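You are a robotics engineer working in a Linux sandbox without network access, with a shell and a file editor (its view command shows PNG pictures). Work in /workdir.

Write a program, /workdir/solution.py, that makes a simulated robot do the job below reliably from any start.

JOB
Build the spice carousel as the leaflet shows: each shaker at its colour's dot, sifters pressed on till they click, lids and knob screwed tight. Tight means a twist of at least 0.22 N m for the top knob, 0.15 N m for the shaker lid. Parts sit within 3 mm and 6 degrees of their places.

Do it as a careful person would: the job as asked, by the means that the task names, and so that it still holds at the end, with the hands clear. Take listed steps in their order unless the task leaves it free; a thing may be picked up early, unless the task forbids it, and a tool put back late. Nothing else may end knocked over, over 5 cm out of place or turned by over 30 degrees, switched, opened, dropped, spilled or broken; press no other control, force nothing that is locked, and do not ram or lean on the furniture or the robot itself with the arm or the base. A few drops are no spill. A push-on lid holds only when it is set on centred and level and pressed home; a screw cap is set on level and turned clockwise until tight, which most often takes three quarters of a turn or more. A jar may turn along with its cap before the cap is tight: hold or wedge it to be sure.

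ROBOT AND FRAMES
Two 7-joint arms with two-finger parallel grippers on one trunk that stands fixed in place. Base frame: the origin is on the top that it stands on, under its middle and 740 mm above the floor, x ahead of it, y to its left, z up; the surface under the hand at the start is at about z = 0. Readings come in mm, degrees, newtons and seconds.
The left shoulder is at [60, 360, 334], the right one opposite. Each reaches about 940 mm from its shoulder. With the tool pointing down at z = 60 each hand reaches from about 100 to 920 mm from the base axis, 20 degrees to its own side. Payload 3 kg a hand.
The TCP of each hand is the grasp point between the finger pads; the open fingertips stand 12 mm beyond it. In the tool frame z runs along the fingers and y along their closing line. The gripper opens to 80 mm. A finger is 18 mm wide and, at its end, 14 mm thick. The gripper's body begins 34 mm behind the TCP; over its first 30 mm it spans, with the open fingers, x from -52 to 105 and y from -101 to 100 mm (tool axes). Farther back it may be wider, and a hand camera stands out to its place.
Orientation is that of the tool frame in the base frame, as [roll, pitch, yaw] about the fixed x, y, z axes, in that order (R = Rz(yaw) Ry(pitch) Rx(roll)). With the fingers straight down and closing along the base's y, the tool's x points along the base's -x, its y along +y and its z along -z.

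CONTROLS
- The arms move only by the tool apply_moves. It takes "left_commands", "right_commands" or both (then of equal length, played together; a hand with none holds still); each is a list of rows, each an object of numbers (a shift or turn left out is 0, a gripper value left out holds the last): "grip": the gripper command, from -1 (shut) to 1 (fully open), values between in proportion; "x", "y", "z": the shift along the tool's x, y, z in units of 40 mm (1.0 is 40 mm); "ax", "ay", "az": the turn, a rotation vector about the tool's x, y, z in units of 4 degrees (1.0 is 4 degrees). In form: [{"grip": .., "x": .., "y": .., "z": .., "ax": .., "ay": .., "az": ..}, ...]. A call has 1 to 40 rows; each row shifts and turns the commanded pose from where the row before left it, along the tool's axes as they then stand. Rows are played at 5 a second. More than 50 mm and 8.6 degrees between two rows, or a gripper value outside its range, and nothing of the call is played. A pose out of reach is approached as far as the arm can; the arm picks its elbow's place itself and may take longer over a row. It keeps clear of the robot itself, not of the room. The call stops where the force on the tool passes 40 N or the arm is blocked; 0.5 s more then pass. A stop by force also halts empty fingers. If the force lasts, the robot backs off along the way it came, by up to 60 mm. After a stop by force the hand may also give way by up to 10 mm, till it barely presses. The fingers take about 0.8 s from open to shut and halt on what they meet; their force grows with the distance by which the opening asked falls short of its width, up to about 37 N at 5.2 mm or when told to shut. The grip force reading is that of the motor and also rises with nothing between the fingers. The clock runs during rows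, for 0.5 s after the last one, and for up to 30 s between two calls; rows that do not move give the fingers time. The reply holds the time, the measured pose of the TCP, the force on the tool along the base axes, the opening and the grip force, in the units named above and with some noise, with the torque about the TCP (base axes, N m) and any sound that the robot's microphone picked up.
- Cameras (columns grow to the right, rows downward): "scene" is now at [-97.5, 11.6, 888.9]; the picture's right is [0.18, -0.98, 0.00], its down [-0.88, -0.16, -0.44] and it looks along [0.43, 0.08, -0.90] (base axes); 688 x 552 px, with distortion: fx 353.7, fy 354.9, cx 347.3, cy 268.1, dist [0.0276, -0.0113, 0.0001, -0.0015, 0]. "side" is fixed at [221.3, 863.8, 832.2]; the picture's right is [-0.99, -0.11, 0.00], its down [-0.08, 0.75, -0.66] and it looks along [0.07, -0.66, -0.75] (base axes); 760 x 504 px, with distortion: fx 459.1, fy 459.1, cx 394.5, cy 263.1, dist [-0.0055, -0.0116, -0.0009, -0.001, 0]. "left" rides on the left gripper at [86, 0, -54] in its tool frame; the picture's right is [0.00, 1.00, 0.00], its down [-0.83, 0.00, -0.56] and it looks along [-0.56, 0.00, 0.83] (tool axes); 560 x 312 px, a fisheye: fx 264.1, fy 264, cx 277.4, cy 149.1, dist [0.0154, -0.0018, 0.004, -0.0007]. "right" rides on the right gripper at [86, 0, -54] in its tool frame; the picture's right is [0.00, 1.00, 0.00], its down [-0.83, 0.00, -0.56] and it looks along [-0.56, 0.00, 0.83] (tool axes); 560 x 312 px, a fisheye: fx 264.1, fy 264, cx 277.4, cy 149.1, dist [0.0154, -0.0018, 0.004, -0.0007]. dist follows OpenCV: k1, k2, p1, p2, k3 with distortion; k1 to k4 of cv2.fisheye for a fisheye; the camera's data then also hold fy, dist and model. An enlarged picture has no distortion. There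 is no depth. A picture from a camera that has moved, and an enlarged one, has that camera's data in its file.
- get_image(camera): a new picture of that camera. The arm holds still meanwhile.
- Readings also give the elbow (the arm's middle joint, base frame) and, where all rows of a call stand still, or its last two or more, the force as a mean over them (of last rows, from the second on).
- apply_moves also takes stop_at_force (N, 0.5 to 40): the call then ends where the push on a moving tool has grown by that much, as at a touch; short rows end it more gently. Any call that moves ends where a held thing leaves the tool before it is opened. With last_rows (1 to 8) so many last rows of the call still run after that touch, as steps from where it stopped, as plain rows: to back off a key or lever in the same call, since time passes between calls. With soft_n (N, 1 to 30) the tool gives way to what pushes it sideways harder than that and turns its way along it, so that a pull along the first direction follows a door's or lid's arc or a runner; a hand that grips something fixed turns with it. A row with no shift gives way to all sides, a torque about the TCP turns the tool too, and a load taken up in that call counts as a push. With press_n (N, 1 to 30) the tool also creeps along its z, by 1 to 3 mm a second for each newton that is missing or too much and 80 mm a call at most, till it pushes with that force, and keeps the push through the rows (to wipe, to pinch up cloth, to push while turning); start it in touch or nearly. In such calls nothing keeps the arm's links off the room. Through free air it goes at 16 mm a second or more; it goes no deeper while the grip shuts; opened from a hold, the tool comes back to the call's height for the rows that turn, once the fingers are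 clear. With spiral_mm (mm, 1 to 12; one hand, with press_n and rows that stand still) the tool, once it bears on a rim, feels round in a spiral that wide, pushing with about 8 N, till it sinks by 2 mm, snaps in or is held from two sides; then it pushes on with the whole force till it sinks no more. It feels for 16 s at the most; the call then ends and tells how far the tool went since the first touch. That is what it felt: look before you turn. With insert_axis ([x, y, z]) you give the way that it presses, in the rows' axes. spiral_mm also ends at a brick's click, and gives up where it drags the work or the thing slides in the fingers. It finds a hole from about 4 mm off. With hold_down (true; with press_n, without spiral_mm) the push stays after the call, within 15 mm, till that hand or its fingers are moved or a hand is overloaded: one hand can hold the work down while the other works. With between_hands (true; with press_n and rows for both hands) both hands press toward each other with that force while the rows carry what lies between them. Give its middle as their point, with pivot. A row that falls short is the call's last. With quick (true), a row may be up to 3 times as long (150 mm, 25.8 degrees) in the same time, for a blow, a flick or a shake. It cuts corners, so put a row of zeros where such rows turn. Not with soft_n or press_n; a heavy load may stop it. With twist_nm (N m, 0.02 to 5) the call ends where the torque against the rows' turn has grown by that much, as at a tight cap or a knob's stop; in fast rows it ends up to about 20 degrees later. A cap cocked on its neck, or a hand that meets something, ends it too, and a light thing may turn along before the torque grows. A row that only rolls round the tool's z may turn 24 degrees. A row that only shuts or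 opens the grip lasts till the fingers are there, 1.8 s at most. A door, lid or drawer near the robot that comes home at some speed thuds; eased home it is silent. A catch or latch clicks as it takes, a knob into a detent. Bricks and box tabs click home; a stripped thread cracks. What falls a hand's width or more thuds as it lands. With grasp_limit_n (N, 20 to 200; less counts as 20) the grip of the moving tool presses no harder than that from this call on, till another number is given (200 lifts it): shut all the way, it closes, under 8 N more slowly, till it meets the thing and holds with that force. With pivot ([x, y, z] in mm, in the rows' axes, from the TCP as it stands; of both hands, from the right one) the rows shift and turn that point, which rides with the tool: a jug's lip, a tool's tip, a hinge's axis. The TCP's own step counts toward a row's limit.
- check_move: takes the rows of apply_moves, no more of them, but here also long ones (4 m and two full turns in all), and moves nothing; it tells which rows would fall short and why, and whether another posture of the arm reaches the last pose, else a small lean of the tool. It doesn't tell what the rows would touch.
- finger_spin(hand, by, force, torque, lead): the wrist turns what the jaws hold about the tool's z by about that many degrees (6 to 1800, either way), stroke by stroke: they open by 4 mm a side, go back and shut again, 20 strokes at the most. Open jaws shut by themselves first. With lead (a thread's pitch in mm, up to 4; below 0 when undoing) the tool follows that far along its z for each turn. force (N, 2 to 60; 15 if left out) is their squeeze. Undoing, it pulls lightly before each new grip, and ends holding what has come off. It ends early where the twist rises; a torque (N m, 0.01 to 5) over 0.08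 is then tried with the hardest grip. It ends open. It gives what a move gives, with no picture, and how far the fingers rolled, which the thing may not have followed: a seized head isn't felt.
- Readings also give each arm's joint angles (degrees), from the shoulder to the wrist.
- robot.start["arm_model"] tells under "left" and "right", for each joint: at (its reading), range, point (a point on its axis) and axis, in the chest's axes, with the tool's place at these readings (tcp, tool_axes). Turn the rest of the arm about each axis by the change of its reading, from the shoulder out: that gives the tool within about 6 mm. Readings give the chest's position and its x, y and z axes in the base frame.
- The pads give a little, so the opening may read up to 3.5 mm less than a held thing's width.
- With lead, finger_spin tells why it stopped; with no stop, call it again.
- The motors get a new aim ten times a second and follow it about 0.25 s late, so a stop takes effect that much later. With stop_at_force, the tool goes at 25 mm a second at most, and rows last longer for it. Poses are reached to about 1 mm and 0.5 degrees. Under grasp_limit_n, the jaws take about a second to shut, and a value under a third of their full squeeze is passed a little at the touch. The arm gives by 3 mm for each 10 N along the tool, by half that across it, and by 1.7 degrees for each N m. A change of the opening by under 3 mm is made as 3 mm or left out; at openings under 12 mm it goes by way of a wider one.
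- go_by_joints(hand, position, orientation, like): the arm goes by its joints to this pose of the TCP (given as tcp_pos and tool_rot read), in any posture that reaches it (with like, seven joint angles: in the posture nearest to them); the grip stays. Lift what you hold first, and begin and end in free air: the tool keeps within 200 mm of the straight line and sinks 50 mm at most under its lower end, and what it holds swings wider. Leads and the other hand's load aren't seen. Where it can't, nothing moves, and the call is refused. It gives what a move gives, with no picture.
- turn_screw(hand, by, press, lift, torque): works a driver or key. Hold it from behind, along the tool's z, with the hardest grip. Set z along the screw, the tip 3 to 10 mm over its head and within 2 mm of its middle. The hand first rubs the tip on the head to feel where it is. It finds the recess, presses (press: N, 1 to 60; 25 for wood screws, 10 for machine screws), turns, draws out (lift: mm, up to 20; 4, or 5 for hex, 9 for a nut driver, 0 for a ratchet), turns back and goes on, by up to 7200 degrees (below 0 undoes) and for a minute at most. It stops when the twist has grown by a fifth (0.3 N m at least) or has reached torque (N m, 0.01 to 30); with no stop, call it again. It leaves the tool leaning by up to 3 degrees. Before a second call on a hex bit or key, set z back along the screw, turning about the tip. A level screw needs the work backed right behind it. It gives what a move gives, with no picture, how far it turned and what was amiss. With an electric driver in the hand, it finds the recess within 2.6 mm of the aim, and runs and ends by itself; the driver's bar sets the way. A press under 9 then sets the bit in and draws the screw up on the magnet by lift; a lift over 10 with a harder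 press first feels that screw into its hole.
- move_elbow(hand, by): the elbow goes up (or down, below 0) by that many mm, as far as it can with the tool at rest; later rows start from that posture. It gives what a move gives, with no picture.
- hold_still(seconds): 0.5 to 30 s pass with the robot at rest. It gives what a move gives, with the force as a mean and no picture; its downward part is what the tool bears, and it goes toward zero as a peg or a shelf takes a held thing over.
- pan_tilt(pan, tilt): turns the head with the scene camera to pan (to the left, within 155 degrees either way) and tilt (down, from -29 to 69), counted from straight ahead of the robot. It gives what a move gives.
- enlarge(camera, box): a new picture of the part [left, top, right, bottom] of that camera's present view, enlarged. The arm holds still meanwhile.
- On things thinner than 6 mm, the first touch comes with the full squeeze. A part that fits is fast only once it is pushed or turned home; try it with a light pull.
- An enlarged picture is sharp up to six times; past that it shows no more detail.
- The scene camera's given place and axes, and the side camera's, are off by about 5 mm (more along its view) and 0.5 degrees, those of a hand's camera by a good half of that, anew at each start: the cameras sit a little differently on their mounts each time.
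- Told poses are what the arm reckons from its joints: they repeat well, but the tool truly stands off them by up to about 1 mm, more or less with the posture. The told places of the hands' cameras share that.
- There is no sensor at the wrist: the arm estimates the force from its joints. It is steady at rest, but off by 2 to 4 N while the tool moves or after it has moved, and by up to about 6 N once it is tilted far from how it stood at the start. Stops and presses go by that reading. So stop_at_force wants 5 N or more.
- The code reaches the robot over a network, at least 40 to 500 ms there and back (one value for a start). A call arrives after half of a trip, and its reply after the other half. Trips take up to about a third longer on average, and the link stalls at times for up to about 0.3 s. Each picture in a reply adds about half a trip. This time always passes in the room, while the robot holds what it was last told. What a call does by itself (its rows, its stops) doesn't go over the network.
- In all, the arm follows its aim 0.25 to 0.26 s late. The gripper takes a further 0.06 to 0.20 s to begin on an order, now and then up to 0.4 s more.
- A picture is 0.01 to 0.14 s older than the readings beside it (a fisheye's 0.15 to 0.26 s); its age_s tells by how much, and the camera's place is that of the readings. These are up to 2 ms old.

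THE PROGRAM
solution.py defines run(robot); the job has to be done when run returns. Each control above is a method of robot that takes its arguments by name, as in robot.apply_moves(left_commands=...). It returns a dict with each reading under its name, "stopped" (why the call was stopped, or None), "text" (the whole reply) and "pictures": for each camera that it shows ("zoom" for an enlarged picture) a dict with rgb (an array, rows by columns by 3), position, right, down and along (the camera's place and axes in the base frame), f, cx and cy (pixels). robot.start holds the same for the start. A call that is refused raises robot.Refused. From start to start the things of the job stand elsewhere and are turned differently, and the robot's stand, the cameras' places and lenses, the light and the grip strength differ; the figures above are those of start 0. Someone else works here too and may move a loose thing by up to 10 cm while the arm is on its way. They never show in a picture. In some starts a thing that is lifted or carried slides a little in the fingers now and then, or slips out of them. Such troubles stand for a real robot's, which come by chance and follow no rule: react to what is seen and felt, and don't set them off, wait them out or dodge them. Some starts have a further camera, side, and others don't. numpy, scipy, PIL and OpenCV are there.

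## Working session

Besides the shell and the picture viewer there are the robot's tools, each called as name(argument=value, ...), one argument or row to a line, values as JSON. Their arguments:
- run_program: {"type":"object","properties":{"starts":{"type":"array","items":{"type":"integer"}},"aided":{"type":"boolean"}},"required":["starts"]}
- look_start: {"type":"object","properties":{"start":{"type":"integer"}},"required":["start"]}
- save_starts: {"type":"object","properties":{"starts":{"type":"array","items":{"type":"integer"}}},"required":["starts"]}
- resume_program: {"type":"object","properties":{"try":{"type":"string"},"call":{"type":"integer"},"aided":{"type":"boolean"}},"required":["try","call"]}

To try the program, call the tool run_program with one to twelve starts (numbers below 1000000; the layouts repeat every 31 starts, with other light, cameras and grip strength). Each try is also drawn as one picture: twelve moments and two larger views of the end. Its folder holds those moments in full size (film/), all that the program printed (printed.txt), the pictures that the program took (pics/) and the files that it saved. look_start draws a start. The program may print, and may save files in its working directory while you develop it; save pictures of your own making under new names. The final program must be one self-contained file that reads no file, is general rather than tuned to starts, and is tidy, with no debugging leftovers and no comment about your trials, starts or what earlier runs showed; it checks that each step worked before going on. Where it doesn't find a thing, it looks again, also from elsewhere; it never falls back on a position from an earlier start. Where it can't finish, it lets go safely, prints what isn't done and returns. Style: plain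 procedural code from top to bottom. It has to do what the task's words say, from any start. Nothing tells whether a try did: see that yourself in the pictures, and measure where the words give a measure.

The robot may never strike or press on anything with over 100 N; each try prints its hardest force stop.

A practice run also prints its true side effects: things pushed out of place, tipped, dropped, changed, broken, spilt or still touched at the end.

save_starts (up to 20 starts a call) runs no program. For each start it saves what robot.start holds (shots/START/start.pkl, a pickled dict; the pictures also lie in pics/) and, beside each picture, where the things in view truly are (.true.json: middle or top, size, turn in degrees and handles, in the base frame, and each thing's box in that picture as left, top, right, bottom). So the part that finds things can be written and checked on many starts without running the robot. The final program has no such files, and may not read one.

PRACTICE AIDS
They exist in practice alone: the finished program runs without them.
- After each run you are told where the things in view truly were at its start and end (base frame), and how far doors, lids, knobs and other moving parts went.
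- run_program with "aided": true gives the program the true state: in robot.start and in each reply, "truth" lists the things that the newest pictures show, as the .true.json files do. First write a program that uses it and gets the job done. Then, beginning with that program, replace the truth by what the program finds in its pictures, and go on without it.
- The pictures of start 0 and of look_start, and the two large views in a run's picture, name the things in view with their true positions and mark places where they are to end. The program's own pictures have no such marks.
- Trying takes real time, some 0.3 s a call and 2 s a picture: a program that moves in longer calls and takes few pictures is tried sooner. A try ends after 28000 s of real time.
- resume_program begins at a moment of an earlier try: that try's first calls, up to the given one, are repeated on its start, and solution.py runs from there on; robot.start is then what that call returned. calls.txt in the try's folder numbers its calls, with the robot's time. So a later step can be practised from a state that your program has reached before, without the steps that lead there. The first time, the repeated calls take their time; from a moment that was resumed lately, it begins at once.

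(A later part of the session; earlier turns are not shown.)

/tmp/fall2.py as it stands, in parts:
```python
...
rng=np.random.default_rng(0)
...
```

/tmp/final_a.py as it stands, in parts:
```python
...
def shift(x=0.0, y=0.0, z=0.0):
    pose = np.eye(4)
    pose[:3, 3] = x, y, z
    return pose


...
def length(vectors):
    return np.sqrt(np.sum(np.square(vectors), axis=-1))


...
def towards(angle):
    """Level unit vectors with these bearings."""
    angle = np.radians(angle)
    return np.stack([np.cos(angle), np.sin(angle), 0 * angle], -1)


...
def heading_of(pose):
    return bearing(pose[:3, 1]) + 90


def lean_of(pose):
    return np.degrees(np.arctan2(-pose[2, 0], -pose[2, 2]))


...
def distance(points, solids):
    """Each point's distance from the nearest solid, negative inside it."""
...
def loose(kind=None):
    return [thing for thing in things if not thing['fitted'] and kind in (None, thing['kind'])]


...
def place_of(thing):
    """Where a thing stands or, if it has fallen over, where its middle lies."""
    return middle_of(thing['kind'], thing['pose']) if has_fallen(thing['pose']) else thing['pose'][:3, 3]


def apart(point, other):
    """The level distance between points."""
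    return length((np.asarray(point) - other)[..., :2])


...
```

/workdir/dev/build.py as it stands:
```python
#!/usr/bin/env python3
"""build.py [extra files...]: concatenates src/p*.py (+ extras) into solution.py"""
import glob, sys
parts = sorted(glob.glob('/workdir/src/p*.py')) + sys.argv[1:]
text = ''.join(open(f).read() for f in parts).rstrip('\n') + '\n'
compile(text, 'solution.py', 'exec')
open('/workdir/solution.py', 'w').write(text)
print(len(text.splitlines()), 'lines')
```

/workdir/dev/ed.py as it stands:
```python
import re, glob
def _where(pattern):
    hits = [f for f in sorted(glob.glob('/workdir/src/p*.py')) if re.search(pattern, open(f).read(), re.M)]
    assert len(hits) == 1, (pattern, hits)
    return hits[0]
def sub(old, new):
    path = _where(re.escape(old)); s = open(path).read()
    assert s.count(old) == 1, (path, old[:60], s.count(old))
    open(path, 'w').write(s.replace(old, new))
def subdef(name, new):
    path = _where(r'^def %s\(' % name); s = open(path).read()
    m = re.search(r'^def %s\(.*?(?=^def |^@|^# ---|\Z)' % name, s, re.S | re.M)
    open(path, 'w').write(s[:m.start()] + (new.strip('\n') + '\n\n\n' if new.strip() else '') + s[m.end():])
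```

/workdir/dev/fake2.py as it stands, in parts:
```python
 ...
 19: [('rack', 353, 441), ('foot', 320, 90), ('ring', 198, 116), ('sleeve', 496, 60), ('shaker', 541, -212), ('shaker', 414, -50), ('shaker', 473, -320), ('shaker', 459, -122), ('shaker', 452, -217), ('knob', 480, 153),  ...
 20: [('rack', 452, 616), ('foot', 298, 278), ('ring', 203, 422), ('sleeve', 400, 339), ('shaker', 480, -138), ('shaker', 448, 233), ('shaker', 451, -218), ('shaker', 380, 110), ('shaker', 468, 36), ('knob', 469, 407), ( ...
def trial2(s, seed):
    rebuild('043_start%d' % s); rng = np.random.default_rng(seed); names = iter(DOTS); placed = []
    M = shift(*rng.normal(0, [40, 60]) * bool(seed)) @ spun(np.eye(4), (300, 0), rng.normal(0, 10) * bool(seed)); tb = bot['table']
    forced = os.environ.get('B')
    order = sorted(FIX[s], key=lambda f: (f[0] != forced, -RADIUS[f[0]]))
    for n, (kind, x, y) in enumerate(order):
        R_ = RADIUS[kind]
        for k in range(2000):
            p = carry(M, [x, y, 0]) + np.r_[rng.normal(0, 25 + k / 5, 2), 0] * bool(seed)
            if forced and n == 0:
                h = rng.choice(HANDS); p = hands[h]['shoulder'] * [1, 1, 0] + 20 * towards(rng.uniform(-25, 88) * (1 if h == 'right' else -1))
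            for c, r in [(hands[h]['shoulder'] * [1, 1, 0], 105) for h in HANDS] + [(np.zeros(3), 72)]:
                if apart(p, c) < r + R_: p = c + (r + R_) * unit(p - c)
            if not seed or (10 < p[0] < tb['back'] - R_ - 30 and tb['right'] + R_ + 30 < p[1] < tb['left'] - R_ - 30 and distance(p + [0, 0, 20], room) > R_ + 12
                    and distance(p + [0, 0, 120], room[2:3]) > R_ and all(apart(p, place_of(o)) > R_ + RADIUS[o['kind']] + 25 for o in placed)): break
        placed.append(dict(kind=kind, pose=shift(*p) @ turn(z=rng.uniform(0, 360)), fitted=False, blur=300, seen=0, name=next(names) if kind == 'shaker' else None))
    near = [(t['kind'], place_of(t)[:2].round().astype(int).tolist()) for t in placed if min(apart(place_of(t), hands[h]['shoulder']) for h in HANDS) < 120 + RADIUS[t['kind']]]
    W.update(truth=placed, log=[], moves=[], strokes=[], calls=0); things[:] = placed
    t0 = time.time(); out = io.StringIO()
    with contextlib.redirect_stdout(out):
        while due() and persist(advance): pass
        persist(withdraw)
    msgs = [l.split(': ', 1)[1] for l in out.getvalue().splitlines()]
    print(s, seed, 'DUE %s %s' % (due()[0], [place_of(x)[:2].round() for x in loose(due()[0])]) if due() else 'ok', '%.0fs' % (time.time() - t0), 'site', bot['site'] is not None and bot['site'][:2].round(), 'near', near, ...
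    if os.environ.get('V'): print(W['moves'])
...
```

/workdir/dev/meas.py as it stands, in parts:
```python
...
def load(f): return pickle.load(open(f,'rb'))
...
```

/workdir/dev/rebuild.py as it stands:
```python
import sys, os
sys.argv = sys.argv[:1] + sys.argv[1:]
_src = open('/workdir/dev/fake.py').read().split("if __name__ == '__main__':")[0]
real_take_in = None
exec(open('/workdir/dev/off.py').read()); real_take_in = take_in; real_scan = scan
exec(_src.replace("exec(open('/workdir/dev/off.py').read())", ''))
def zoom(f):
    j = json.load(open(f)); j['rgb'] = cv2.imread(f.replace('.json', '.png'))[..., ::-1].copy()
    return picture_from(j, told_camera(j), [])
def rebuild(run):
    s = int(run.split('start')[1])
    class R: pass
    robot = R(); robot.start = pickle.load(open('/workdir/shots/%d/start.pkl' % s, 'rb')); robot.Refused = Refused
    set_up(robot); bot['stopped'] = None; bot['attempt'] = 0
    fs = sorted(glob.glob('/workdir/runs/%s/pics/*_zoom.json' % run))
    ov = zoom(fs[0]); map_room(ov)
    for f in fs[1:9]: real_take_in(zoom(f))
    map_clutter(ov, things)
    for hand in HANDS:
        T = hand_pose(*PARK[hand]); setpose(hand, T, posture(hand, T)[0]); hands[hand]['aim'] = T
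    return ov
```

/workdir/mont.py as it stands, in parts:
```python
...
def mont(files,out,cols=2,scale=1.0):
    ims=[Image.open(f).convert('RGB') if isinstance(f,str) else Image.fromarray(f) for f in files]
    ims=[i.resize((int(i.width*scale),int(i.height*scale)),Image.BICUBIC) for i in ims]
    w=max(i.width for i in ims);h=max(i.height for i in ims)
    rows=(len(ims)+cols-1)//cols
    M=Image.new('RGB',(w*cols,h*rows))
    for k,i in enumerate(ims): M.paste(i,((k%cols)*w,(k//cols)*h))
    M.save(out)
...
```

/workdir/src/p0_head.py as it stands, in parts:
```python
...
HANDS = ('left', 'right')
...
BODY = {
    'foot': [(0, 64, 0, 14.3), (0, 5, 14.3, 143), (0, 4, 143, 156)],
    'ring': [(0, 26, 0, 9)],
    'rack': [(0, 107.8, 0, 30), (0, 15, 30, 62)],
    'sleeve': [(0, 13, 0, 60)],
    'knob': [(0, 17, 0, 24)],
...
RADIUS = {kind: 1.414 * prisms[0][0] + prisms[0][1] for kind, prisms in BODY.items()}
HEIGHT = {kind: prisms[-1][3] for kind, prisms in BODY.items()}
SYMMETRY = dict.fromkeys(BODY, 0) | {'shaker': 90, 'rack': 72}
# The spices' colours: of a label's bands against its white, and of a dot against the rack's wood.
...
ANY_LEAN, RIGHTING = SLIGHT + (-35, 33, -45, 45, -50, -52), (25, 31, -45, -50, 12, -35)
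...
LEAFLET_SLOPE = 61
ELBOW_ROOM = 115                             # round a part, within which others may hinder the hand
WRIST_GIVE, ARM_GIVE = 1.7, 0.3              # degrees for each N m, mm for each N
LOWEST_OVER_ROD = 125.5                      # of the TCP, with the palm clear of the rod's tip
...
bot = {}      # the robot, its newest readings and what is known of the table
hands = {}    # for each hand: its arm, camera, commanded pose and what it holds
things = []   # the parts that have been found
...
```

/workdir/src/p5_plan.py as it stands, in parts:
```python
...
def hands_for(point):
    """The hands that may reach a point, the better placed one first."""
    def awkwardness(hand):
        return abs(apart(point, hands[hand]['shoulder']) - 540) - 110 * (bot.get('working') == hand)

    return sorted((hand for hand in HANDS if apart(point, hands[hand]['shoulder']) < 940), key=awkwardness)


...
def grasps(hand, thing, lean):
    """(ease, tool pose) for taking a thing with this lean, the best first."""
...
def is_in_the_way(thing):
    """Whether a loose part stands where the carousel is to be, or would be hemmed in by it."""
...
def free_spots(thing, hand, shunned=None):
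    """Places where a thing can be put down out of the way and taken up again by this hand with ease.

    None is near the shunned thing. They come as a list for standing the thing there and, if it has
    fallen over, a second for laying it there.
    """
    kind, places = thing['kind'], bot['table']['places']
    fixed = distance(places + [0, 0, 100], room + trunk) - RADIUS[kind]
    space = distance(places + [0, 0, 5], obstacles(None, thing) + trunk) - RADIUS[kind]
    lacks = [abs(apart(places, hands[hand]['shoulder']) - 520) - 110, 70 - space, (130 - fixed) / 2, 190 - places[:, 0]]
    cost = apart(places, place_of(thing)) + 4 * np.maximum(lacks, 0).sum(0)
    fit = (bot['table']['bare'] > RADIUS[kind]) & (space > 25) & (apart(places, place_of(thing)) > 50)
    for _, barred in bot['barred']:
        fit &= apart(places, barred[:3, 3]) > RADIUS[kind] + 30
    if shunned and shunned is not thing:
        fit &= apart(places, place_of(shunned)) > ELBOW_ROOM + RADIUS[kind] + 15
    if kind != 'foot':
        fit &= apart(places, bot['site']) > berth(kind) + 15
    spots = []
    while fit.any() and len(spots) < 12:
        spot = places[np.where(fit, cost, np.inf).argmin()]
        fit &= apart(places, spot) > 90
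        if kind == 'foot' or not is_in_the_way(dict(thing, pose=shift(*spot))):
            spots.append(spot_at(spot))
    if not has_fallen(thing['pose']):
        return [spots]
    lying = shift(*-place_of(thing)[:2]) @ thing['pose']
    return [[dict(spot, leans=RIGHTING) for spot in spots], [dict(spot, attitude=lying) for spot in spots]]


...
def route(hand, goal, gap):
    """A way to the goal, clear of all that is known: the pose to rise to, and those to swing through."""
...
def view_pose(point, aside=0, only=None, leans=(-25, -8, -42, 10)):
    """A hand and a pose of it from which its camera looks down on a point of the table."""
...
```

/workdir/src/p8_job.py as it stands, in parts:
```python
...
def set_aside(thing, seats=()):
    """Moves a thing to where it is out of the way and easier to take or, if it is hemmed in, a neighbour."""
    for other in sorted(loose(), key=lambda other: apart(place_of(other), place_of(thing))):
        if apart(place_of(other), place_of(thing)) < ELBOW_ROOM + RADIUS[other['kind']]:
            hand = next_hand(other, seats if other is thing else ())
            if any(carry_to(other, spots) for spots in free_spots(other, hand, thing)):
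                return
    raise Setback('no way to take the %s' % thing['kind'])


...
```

```bash
cd /workdir; cat > /tmp/v144.py <<'E'
exec(open('/workdir/dev/rebuild.py').read())
fs = sorted(glob.glob('/workdir/runs/049_start144/pics/*_zoom.json'))
print(len(fs))
ims=[]
for f in fs[-26:]:
    j=json.load(open(f)); p=np.array(j['position']); a=np.array(j['along']); hit=p+a*(25-p[2])/a[2]
    print(os.path.basename(f), p.round(), hit.round(), round(j['f']))
for f in fs[-4:]: ims.append(zoom(f)['rgb'])
mont(ims,'/workdir/v/a.png',2,0.8)
E
python3 /tmp/v144.py
```

```text
97
346_zoom.json [222. -43. 259.] [255. 110.  25.] 492
354_zoom.json [406. -90. 354.] [448. -57.  25.] 397
358_zoom.json [247. -54. 355.] [275.  -9.  25.] 397
361_zoom.json [322. -96. 146.] [259. -42.  25.] 1258
364_zoom.json [322. -96.  76.] [295. -74.  25.] 752
369_zoom.json [184.  36. 204.] [206. 155.  25.] 757
377_zoom.json [406. -90. 354.] [448. -58.  25.] 397
380_zoom.json [154.  38. 345.] [115.  18.  25.] 397
383_zoom.json [407. -90. 354.] [449. -57.  25.] 397
387_zoom.json [153.  39. 345.] [114.  19.  25.] 396
390_zoom.json [406. -90. 354.] [448. -59.  25.] 397
393_zoom.json [153.  38. 345.] [113.  19.  25.] 397
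397_zoom.json [406. -91. 354.] [447. -57.  25.] 397
400_zoom.json [152.  39. 345.] [113.  19.  25.] 397
403_zoom.json [406. -90. 354.] [447. -57.  25.] 397
406_zoom.json [153.  39. 344.] [115.  19.  25.] 396
410_zoom.json [407. -92. 354.] [450. -58.  25.] 396
413_zoom.json [153.  38. 345.] [114.  20.  25.] 397
416_zoom.json [406. -90. 354.] [448. -57.  25.] 397
419_zoom.json [154.  38. 345.] [113.  18.  25.] 397
423_zoom.json [407. -91. 355.] [449. -60.  25.] 397
426_zoom.json [152.  38. 345.] [114.  19.  25.] 397
429_zoom.json [407. -91. 354.] [449. -59.  25.] 397
432_zoom.json [154.  38. 345.] [112.  20.  25.] 396
436_zoom.json [406. -90. 354.] [447. -57.  25.] 397
439_zoom.json [154.  38. 345.] [115.  19.  25.] 397
```

View /workdir/v/a.png

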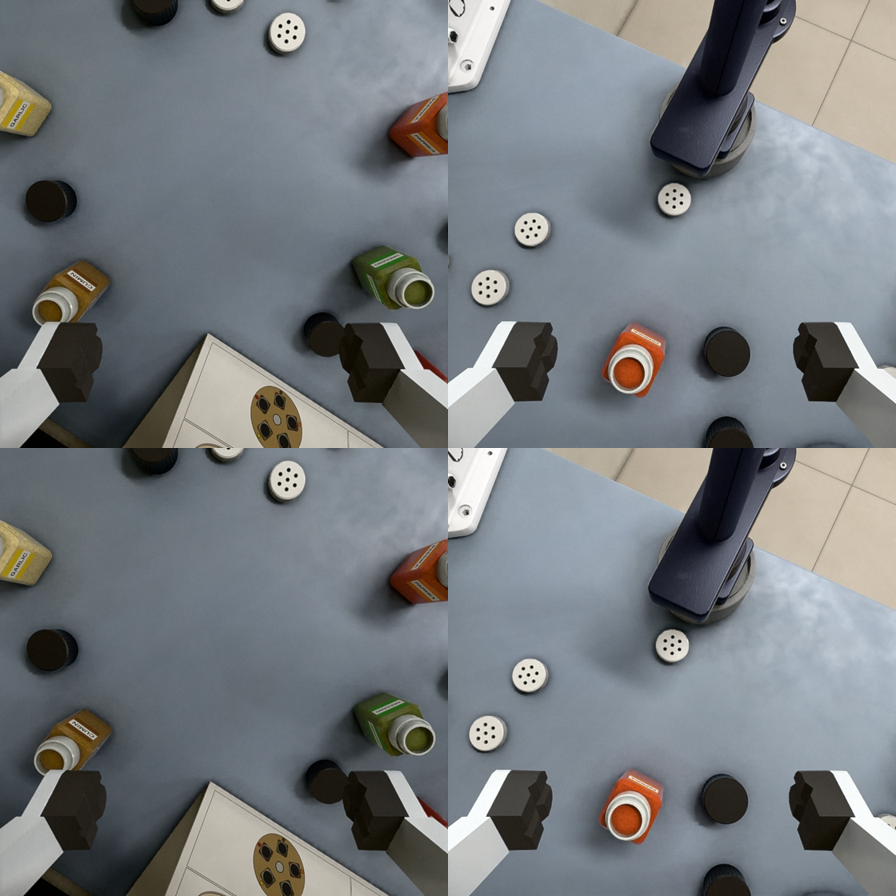

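```bash
cd /workdir; cat > /tmp/t144.py <<'E'
exec(open('/workdir/dev/rebuild.py').read())
ov = rebuild('049_start144')
things.clear()
p=zoom('/workdir/runs/049_start144/pics/439_zoom.json'); real_take_in(p)
print([(t['kind'], place_of(t)[:2].round().astype(int).tolist()) for t in things])
sx=[place_of(t)[:2] for t in things if t['kind']=='sifter' and place_of(t)[0]<110][0]
P=[('rack', 452, 616), ('foot', 297, 278), ('ring', 203, 422), ('sleeve', 400, 339), ('shaker', 601, -140), ('shaker', 448, 234), ('shaker', 481, -300), ('shaker', 380, 110), ('shaker', 241, 41), ('knob', 469, 407), ('sifter', 159, 286), ('sifter', 181, -120), ('sifter', 254, -130), ('sifter', 130, -86), ('sifter', *sx), ('lid', 280, 160), ('lid', 240, 112), ('lid', 475, 112), ('lid', 541, -221), ('lid', 220, -220)]
things[:] = [dict(kind=k, pose=shift(x,y), fitted=False, blur=300, seen=0) for k,x,y in P]
bot['site']=np.array([421.,-79,0])
print('in way', [(t['kind'], place_of(t)[:2]) for t in things if t['kind']!='foot' and is_in_the_way(t)])
s=things[14]
for k in range(2):
  for lean in ANY_LEAN:
    print(lean, [(h, [(round(float(w),1), round(heading_of(p))) for w,p in grasps(h,s,lean)[:3]]) for h in hands_for(place_of(s))])
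  things[:]=[s]; print()
E
python3 /tmp/t144.py
```

```text
[('shaker', [241, 41]), ('sifter', [253, -128]), ('sifter', [180, -119]), ('sifter', [83, 3]), ('lid', [201, 120])]
in way [('sifter', array([82.98,  3.27]))]
0 [('right', []), ('left', [])]
-12 [('right', []), ('left', [])]
12 [('right', []), ('left', [])]
-25 [('right', []), ('left', [])]
25 [('right', []), ('left', [])]
-35 [('right', []), ('left', [])]
33 [('right', []), ('left', [])]
-45 [('right', []), ('left', [])]
45 [('right', []), ('left', [])]
-50 [('right', [(0.3, 170)]), ('left', [(0.4, 170)])]
-52 [('right', []), ('left', [])]

0 [('right', []), ('left', [])]
-12 [('right', []), ('left', [])]
12 [('right', []), ('left', [])]
-25 [('right', []), ('left', [])]
25 [('right', []), ('left', [])]
-35 [('right', []), ('left', [])]
33 [('right', []), ('left', [])]
-45 [('right', []), ('left', [])]
45 [('right', []), ('left', [])]
-50 [('right', [(2.2, 180), (2.2, 190), (2.1, 170)]), ('left', [(2.2, 180), (2.2, 170), (2.1, 190)])]
-52 [('right', [(2.4, 180), (2.3, 190), (2.2, 200)]), ('left', [(2.4, 180), (2.3, 170), (2.2, 160)])]
```

```bash
cd /workdir; rm -rf /tmp/src_c14; cp -r src /tmp/src_c14; cat > /tmp/e.py <<'E'
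exec(open('/workdir/dev/ed.py').read())
sub('''ELBOW_ROOM = 115                             # round a part, within which others may hinder the hand
''', '')
sub('''SYMMETRY = dict.fromkeys(BODY, 0)''', '''# From how far away each part may hinder a hand that leans to take another.
ELBOW_ROOM = {kind: 105 + max(1.414 * half + radius + top for half, radius, _, top in prisms)
              for kind, prisms in BODY.items()}
SYMMETRY = dict.fromkeys(BODY, 0)''')
sub('''    None is near the shunned thing. They come as a list for standing the thing there and, if it has
    fallen over, a second for laying it there.''', '''    None is near the shunned thing, and the best are far from any that lies in a corner. They come as
    a list for standing the thing there and, if it has fallen over, a second for laying it there.''')
sub('''    cost = apart(places, place_of(thing)) + 4 * np.maximum''', '''    lacks += [ELBOW_ROOM[kind] - apart(places, place_of(other)) for other in loose()
              if other is not thing and distance(place_of(other) + [0, 0, 100], room + trunk) < 60]
    cost = apart(places, place_of(thing)) + 4 * np.maximum''')
sub('''> ELBOW_ROOM + RADIUS[kind] + 15''', '''> ELBOW_ROOM[kind] + 15''')
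sub('''    for other in sorted(loose(), key=lambda other: apart(place_of(other), place_of(thing))):
        if apart(place_of(other), place_of(thing)) < ELBOW_ROOM + RADIUS[other['kind']]:
''', '''    def remoteness(other):
        return apart(place_of(other), place_of(thing)) / ELBOW_ROOM[other['kind']]

    for other in sorted(loose(), key=remoteness):
        if remoteness(other) < 1:
''')
E
python3 /tmp/e.py; grep -n ELBOW_ROOM src/*; 
sed -i "s/('sifter', 172, -86), ('sifter', 150, 40)/('sifter', 172, -86), ('sifter', 83, 3)/" dev/fake2.py
python3 - <<'E'
s=open('/workdir/dev/fake2.py').read()
s=s.replace("""            for c, r in [(hands""","""            if forced and n == 0 and os.environ.get('M'): p = 20 * towards(rng.uniform(-1, 1) * float(os.environ['M']))
            for c, r in [(hands""").replace("(np.zeros(3), 72)]","(np.zeros(3), 65)]")
s=s.replace("if min(apart(place_of(t), hands[h]['shoulder']) for h in HANDS) < 120 + RADIUS[t['kind']]]","if min(apart(place_of(t), hands[h]['shoulder']) for h in HANDS) < 120 + RADIUS[t['kind']] or length(place_of(t)[:2]) < 80 + RADIUS[t['kind']]]")
open('/workdir/dev/fake2.py','w').write(s)
E
(V=1 timeout 560 python3 dev/fake2.py 20:0 2>&1 | cut -c1-900) & (B=sifter M=40 timeout 560 python3 dev/fake2.py 20:1 19:2 18:3 2>&1 | cut -c1-400); wait
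```

```text
src/p0_head.py:54:ELBOW_ROOM = {kind: 105 + max(1.414 * half + radius + top for half, radius, _, top in prisms)
src/p5_plan.py:282:    lacks += [ELBOW_ROOM[kind] - apart(places, place_of(other)) for other in loose()
src/p5_plan.py:289:        fit &= apart(places, place_of(shunned)) > ELBOW_ROOM[kind] + 15
src/p8_job.py:65:        return apart(place_of(other), place_of(thing)) / ELBOW_ROOM[other['kind']]
20 0 ok 123s site [420. -80.] near [('sifter', [159, 286]), ('sifter', [83, 3])] moves 12 {} []
['shaker[ 480 -138]>[ 600 -120]', 'shaker[ 451 -218]>[ 480 -280]', 'shaker[468  36]>[ 560 -220]', 'foot[298 278]>[420 -80]', 'ring[203 422]>[620 680]', 'DOWN lean -45 J [-39.  68.   0.  59.  28.  90.  32.]', 'sifter[83  3]>[200  80]', 'DOWN lean -52 J [72. 49.  0. 97.  1. 86.  1.]', 'sifter[ 72 129]>[ 200 -140]', 'DOWN lean -45 J [ 69.  23.   0. 150. -28.  51.  -5.]', 'sifter[159 286]>[200  80]', 'DOWN lean -52 J [ 62.  33.   0. 131.   2.  68.   1.]']
20 1 ok 239s site [ 440. -100.] near [('sifter', [82, -10])] moves 12 {} []
19 2 ok 90s site [340. 102.] near [('sifter', [67, -48]), ('sifter', [182, -379])] moves 7 {} []
18 3 ok 99s site [320.  40.] near [('sifter', [74, -38])] moves 7 {'no clear way for the left hand': 1} []
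```

```bash
cd /workdir; (B=sifter M=95 timeout 570 python3 dev/fake2.py 20:11 19:12 18:13 19:14 20:15 2>&1 | cut -c1-330) > /tmp/o1 & (B=sifter M=25 timeout 570 python3 dev/fake2.py 18:21 19:22 20:23 18:24 19:25 2>&1 | cut -c1-330) > /tmp/o2; wait; cat /tmp/o1 /tmp/o2
```

```text
20 11 ok 112s site [ 440. -100.] near [('sifter', [28, -78]), ('sifter', [83, 1]), ('foot', [229, 323]), ('ring', [112, 480])] moves 11 {} []
19 12 ok 118s site [360. 100.] near [('sifter', [24, -79])] moves 7 {} []
18 13 ok 110s site [320.  80.] near [('sifter', [42, 72]), ('sifter', [172, -308]), ('sifter', [182, -417])] moves 9 {'no clear way for the right hand': 1} []
19 14 ok 99s site [380. 160.] near [('sifter', [63, 55]), ('sifter', [161, -289]), ('sifter', [182, -373])] moves 8 {'no clear way for the left hand': 1} []
18 21 ok 183s site [340. 120.] near [('sifter', [78, -28]), ('sifter', [40, 83]), ('sifter', [27, -78]), ('ring', [69, 229])] moves 15 {} []
19 22 DUE sifter [] 123s site [380. 100.] near [('sifter', [79, 24]), ('sifter', [58, -59]), ('sifter', [34, -240]), ('sifter', [49, -483])] moves 7 {'no clear way for the right hand': 2, 'the sifter cannot be made out': 10} []
20 23 ok 154s site [ 440. -100.] near [('sifter', [80, -20]), ('ring', [189, 405])] moves 10 {} []
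```

```bash
cd /workdir; cat > /tmp/t.py <<'E'
exec(open('/workdir/dev/rebuild.py').read())
rebuild('043_start19'); things.clear(); print({k: v for k, v in bot['table'].items() if np.isscalar(v)})
for p in [(79,24),(58,-59),(34,-240),(49,-483),(20,-170),(20,170),(34,240),(49,483),(120,470),(120,-470),(0,100),(0,-100)]:
    out=[]
    for aside in (0,100):
        h,pose=view_pose(np.r_[p,0.],aside)
        r=None
        if h:
            try: route(h,pose,80); r='ok'
            except Setback: r='NOWAY'
        out.append(h and (h,pose[:3,3].round(),round(heading_of(pose)),round(lean_of(pose)),r))
    print(p,out)
E
python3 /tmp/t.py; sed -n 1,330p src/p4_find.py
```

```text
{'back': np.float64(785.0), 'right': np.float64(-585.0), 'left': np.float64(765.0)}
(79, 24) [('right', array([187.,  19., 247.]), 177, -42, 'ok'), ('right', array([186.,  37., 247.]), 187, -42, 'ok')]
(58, -59) [('left', array([166., -60., 247.]), 180, -42, 'ok'), ('left', array([164., -41., 247.]), 190, -42, 'ok')]
(34, -240) [('right', array([ 114., -168.,  247.]), 222, -42, 'ok'), ('right', array([ -73., -225.,  247.]), -8, -42, 'NOWAY')]
(49, -483) [None, ('right', array([ -58., -492.,  247.]), 5, -42, 'NOWAY')]
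(20, -170) [('right', array([ -16., -158.,  269.]), -18, -25, 'NOWAY'), ('right', array([ -87., -155.,  247.]), -8, -42, 'NOWAY')]
(20, 170) [('left', array([ 48., 145., 269.]), 138, -25, 'ok'), ('left', array([111., 113., 247.]), 148, -42, 'ok')]
(34, 240) [('left', array([114., 168., 247.]), 138, -42, 'ok'), ('left', array([125., 183., 247.]), 148, -42, 'ok')]
(49, 483) [('left', array([ 39., 590., 247.]), -85, -42, 'ok'), ('left', array([-27., 559., 247.]), -45, -42, 'ok')]
(120, 470) [('left', array([172., 565., 247.]), 241, -42, 'ok'), ('left', array([ 99., 576., 247.]), -79, -42, 'ok')]
(120, -470) [('right', array([ 228., -473.,  247.]), 179, -42, 'ok'), ('right', array([ 226., -454.,  247.]), 189, -42, 'ok')]
(0, 100) [('left', array([105.,  76., 247.]), 167, -42, 'ok'), ('left', array([-108.,  106.,  247.]), -3, -42, 'NOWAY')]
(0, -100) [('right', array([-105., -124.,  247.]), 13, -42, 'NOWAY'), ('right', array([-107.,  -87.,  247.]), -7, -42, 'NOWAY')]
# ---------------------------------------------------------------- finding things

def plan_view(picture, height, step=1.0):
    """The picture redrawn on a level plane: colours, what is in view, and each cell's place."""
    x, y = np.meshgrid(np.arange(*TABLE_X, 20.0), np.arange(*TABLE_Y, 20.0), indexing='ij')
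    shown = inside(picture, project(picture, np.dstack([x, y, 0 * x + height])))
    if not shown.any():
        shown[0, 0] = True
    x, y = np.meshgrid(np.arange(x[shown].min() - 20, x[shown].max() + 20, step),
                       np.arange(y[shown].min() - 20, y[shown].max() + 20, step), indexing='ij')
    places = np.dstack([x, y, 0 * x + height])
    pixels = project(picture, places).astype(np.float32)
    scale = picture['f'] / max(picture['camera'][2, 3] - height, 50)
    smooth = cv2.GaussianBlur(picture['rgb'], (0, 0), max(0.3, 0.35 * scale * step))
    colours = cv2.remap(smooth, pixels, None, cv2.INTER_LINEAR, borderMode=cv2.BORDER_REPLICATE)
    return colours, inside(picture, pixels), places


def round_edges(view, radius):
    """Places in a plan view round which an edge runs at this radius."""
    field, shown, places = view
    span = np.arange(-int(radius + 4), int(radius + 4) + 1)
    offsets = np.dstack(np.meshgrid(span, span)).astype(np.float32)
    band = np.exp(-((length(offsets) - radius) / (1 + radius / 70)) ** 2 / 2)
    kernel = doubled(unit(offsets)) * (band / band.sum())[..., None]
    worth = sum(cv2.filter2D(field[..., part] * shown, -1, kernel[..., part], borderType=cv2.BORDER_CONSTANT)
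                for part in (0, 1))
    peaks = (worth == cv2.dilate(worth, np.ones((15, 15)))) & (worth > 0.27)
    return places[peaks][np.argsort(-worth[peaks])[:12]]


def colours_at(picture, points):
    pixels = project(picture, points)
    return sample(picture['rgb'], pixels)[inside(picture, pixels)].astype(float) + 2


def colour_round(picture, pose, radius, height):
    """The median colour on a circle round a part's axis."""
    colours = colours_at(picture, carry(pose, outline(0, radius, 36)[0] + [0, 0, height]))
    return np.median(colours, 0) if len(colours) else np.ones(3)


def tint(colours):
    """Red against green and green against blue, as logarithms."""
    return -np.diff(np.log(colours), axis=-1)


def table_colour(picture):
    """The commonest colour on the bluish side of what lies where the table is."""
    colours, shown, _ = plan_view(picture, 0, 6.0)
    colours = colours[shown].astype(float) + 2
    colours = colours[colours.max(1) > 35]
    if len(colours) < 20:
        return np.full(3, 128.0)
    warmth = tint(colours).sum(1)
    return np.median(colours[warmth <= np.percentile(warmth, 25)], 0)


def like_table(colours, table):
    brightness = np.log(colours.mean(-1) / table.mean())
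    return (length(tint(colours) - tint(table)) < 0.1) & (brightness > -1.0) & (brightness < 0.45)


def bare_share(picture, pose, radius, table):
    """The share of a circle on the table that shows the table's colour."""
    colours = colours_at(picture, carry(pose, outline(0, radius, 36)[0]))
    return like_table(colours, table).mean() if len(colours) else 0.0


def looks_like(picture, circles, pose, table):
    """Whether the circles have their colours. What is black has no warmth to go by, unless it mirrors the light."""
    for radius, height, (darkest, brightest), (coldest, warmest) in circles:
        colour = colour_round(picture, pose, radius, height)
        brightness, warmth = colour.mean() / table.mean(), np.sum(tint(colour) - tint(table))
        if not (darkest < brightness < brightest and (coldest < warmth < warmest or darkest == 0 and brightness < 0.5)):
            return False
    return True


def read_label(picture, pose, screens):
    """The spice of a shaker, by the label that faces the camera; None if that is hidden or not clear."""
    face = pose @ turn(z=90 * round(bearing(carry(inverse(pose), picture['camera'][:3, 3])) / 90))
    bands, white = (carry(face, list(itertools.product([22], range(-12, 13), heights)))
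                    for heights in ((33, 35, 51.5, 53.5), (39.5, 40.5, 46.5, 47.5)))
    if not visible(picture, np.vstack([bands, white]), screens + picture['hand']).all():
        return None
    colour = np.median(colours_at(picture, bands), 0) / np.percentile(colours_at(picture, white), 75, 0)
    (best, name), (second, _) = sorted((length(colour - known), name) for name, known in BANDS.items())[:2]
    return name if best < 0.62 * second else None


def read_dots(picture, pose, screens):
    """For each spice, the number of the rack's pocket with its dot; None if that is not clear."""
    dots = [pose @ turn(z=72 * pocket) @ shift(DOT_RADIUS, 0, 30) for pocket in range(5)]
    if not visible(picture, np.array([dot[:3, 3] for dot in dots]), screens + picture['hand']).all():
        return None
    colours = np.array([colour_round(picture, dot, 3, 0) / colour_round(picture, dot, 8.3, 0) for dot in dots])
    (best, order), (second, _) = sorted((np.sum((colours - [DOTS[name] for name in order]) ** 2), order)
                                        for order in itertools.permutations(DOTS))[:2]
    return {name: pocket for pocket, name in enumerate(order)} if best < min(0.8, second - 0.12) else None


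def covered(picture, solids, margin=0.0):
    """A mask of the pixels in which the solids show."""
    mask = np.zeros(picture['rgb'].shape[:2], np.uint8)
    round_about = outline(0, 1, 24)[0]
    for into, half, radius in solids:
        rim = (radius + margin) * round_about + np.sign(round_about) * half
        corners = carry(inverse(into), np.vstack([rim + [0, 0, half[2]], rim - [0, 0, half[2]]]))
        corners = corners[carry(inverse(picture['camera']), corners)[:, 2] > 15]
        if len(corners):
            cv2.fillConvexPoly(mask, cv2.convexHull(project(picture, corners).astype(np.int32)), 1)
    return mask


def solids_of(some):
    return [piece for thing in some for piece in part_solids(thing['kind'], thing['pose'])]


def top_of(kind, pose):
    return carry(pose, [0, 0, RIMS[kind][0][1]])


def scan(picture, screens):
    """The parts that stand on the table in a picture, where no screen hides it."""
    table, hidden, found = table_colour(picture), covered(picture, screens), []
    for kind, circles in LOOKS.items():
        if kind not in due():
            continue
        radius, height = RIMS[kind][0]
        colours, shown, places = plan_view(picture, height)
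        for place in round_edges((levelled(edge_field(colours)), shown, places), radius):
            guess, others = shift(*place[:2]), solids_of(found)
            if (sample(hidden, project(picture, guess[:3, 3])) or not looks_like(picture, circles[:2], guess, table)
                    or bare_share(picture, guess, 1.15 * RADIUS[kind] + 10, table) < 0.25
                    or distance(guess[:3, 3] + [0, 0, 5], others) < RADIUS[kind] - 6
                    or not visible(picture, place[None], others)[0]):
                continue
            pose, worth = match_part(picture, kind, guess, 22 if kind == 'lid' else 4, SYMMETRY[kind] / 2, others)
            rim = carry(pose, outline(0, min(1.25 * radius, 35), 12)[0] + [0, 0, height])
            if (worth > (0.69 if kind == 'lid' else 0.5) and inside(picture, project(picture, rim)).all()
                    and looks_like(picture, circles[2:], pose, table)):
                found.append(dict(kind=kind, pose=pose, blur=length(place - picture['camera'][:3, 3]) / worth))
    return found


def strange_patches(picture, hidden):
    """(weights, place) for each patch of a part's size that is neither hidden nor the table.

    What may be a mere shadow weighs little.
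    """
    colours, table = cv2.GaussianBlur(picture['rgb'], (0, 0), 1.2) + 2.0, table_colour(picture)
    hue, brightness = length(tint(colours) - tint(table)), colours.mean(-1) / table.mean()
    labels, count = ndimage.label(ndimage.binary_opening(((hue > 0.1) | (brightness < 0.4)) & ~hidden, iterations=5))
    camera, patches = picture['camera'], []
    for label in range(1, count + 1):
        weights = (labels == label) * np.where((hue < 0.4) & (brightness < 0.55), 0.25, 1)
        middle = np.array(ndimage.center_of_mass(weights)[::-1])
        way = camera[:3, :3] @ np.r_[(middle - picture['centre']) / picture['f'], 1]
        depth = (20 - camera[2, 3]) / way[2]
        area = (depth / picture['f']) ** 2
        if 450 < area * np.count_nonzero(weights) and area * weights.sum() < 8000 and inside(picture, middle, 25):
            patches.append((weights, camera[:3, 3] + depth * way))
    return patches


def scan_fallen(picture, kinds, screens):
    """The parts of these kinds that lie on their sides in a picture, where no screen hides it."""
    def overlap(kind, pose):
        shape = (covered(picture, part_solids(kind, pose)) > 0) & ~hidden
        return np.count_nonzero(patch[shape]) / (shape.sum() + patch[~shape].sum() + 1)

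    hidden, found = covered(picture, screens, 3) > 0, []
    for patch, place in strange_patches(picture, hidden) if kinds else ():
        fits = []
        for kind in kinds:
            guesses = [lying_pose(kind, place, angle) for angle in range(0, 360, 8)]
            for guess in sorted(guesses, key=lambda guess: -overlap(kind, guess))[:16]:
                pose, worth = match_part(picture, kind, guess, 14, 0, screens)
                fits.append((worth * overlap(kind, pose), kind, pose))
        worth, kind, pose = max(fits, key=lambda fit: fit[0])
        if worth > 0.46:
            found.append(dict(kind=kind, pose=pose, blur=length(place - picture['camera'][:3, 3]) / worth))
    return found


def loose(kind=None):
    return [thing for thing in things if not thing['fitted'] and kind in (None, thing['kind'])]


def fitted(kind=None):
    return [thing for thing in things if thing['fitted'] and kind in (None, thing['kind'])]


def base_part():
    """The fitted part by which the carousel is best seen."""
    return (fitted('rack') or fitted('foot'))[0]


def due():
    """The kinds of parts that are still to be fitted, in the leaflet's order."""
    return [kind for kind in ('foot', *FIT) if len(fitted(kind)) < COUNT[kind]]


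def forget(thing):
    things[:] = [other for other in things if other is not thing]


def lose_sight_of(thing):
    bot['last_seen'] = place_of(thing) * [1, 1, 0]
    forget(thing)


def place_of(thing):
    """Where a thing stands or, if it has fallen over, where its middle lies."""
    return middle_of(thing['kind'], thing['pose']) if has_fallen(thing['pose']) else thing['pose'][:3, 3]


def apart(point, other):
    """The level distance between points."""
    return length((np.asarray(point) - other)[..., :2])


def missing(known):
    """The kinds of which the known things hold too few."""
    return [kind for kind in COUNT if sum(thing['kind'] == kind for thing in known) < COUNT[kind]]


def fallen():
    return [thing for thing in loose() if has_fallen(thing['pose'])]


def note_found(new):
    """Puts a thing in the list, in the stead of those that it overlaps unless they were seen better."""
    (x, y, _), limits = place_of(new), bot['table']
    rivals = [old for old in loose()
              if apart(place_of(old), place_of(new)) < 0.75 * (RADIUS[old['kind']] + RADIUS[new['kind']])]
    if (x < limits['back'] and limits['right'] < y < limits['left']
            and all(new['blur'] < 1.5 * old['blur'] for old in rivals)):
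        for old in rivals:
            forget(old)
        things.append(dict(new, fitted=False, seen=bot['time_s']))


def take_in(picture):
    """Brings the list of loose things up to date with a picture."""
    table = table_colour(picture)
    for old in loose():
        radius, height = RIMS[old['kind']][0]
        if (inside(picture, project(picture, top_of(old['kind'], old['pose'])), 12)
                and bare_share(picture, old['pose'] @ shift(z=height), 0.6 * radius, table) > 0.75):
            lose_sight_of(old)
    screens = room + trunk + picture['hand']
    for new in scan(picture, screens + solids_of(fitted())):
        note_found(new)
    standing = [thing for thing in things if not has_fallen(thing['pose'])]
    kinds = [kind for kind in missing(standing) if kind in LYING_GRIP and bot['site'] is not None]
    for new in scan_fallen(picture, kinds, screens + solids_of(standing)):
        note_found(new)


def find_leaflet(picture):
    """The pose of the bright sheet that leans at the back of the table."""
    def border(inset):
        up, across = np.linspace(10, 250, 16), np.linspace(inset - 210, 210 - inset, 24)
        return np.vstack([np.c_[0 * across + inset, across], np.c_[up, 0 * up + across[0]],
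                          np.c_[up, 0 * up + across[-1]]]) @ np.eye(3)[:2]

    light = np.log(cv2.GaussianBlur(picture['rgb'].min(2).astype(np.float32), (0, 0), 1) + 20)
    slides = np.array(list(itertools.product(range(400, 700, 6), range(-300, 600, 6), [10])), float)
    best = (-9, None)
    for yaw in range(-12, 13, 2):
        pose = turn(z=yaw) @ turn(y=-LEAFLET_SLOPE)
        inner, outer = (sample(light, project(picture, carry(pose, border(inset)) + slides[:, None]))
                        for inset in (6, -6))
        worth = np.clip(inner - outer, -0.4, 0.4).mean(1)
        if worth.max() > best[0]:
            best = (worth.max(), shift(*slides[worth.argmax()]) @ pose)
    return best[1]


def map_room(picture):
    """Notes the bare table, and the walls and the leaflet as obstacles."""
    colours, shown, places = plan_view(picture, 0, 5.0)
    bare = ndimage.binary_opening(like_table(colours + 2.0, table_colour(picture)) & shown, iterations=3)
    back = places[bare.sum(1) > 30, 0, 0].max()
    right, left = places[0, bare.sum(0) > 30, 1][[0, -1]]
    bot['table'] = dict(back=back, right=right, left=left, places=places[::4, ::4].reshape(-1, 3),
                        bare=5 * ndimage.distance_transform_edt(bare)[::4, ::4].ravel())
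    room[:] = [solid(np.eye(4), (back, -1500, 0), (back + 100, 1500, 1200)),
               solid(np.eye(4), (-500, right - 140, 0), (1000, right - 40, 1200)),
               solid(find_leaflet(picture), (-4, -214, -130), (300, 214, 3))]


def map_clutter(picture, parts):
    """Notes as an obstacle whatever stands along the back wall and is none of the parts."""
    colours, shown, places = plan_view(picture, 0, 5.0)
    table, eye, known = bot['table'], picture['camera'][:3, 3], solids_of(parts) + room[2:] + trunk
    strange = (shown & ~like_table(colours + 2.0, table_colour(picture)) & (places[..., 0] < table['back'] - 10)
               & (places[..., 1] > table['right'] + 15) & (places[..., 1] < table['left'] - 15)
               & (sample(covered(picture, known, 10), project(picture, places)) == 0))
    labels, count = ndimage.label(ndimage.binary_opening(strange, iterations=5))
    for patch in (places[labels == label] for label in range(1, count + 1)):
        low, high = patch.min(0), patch.max(0)
        if high[0] > table['back'] - 60:
            room.append(solid(np.eye(4), low, high + [0, 0, eye[2] * (high[0] - low[0]) / (high[0] - eye[0])], 4))
```

```bash
cd /workdir; python3 dev/build.py; awk 'length>121{print FILENAME": "FNR}' solution.py
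```

```text
2129 lines
```

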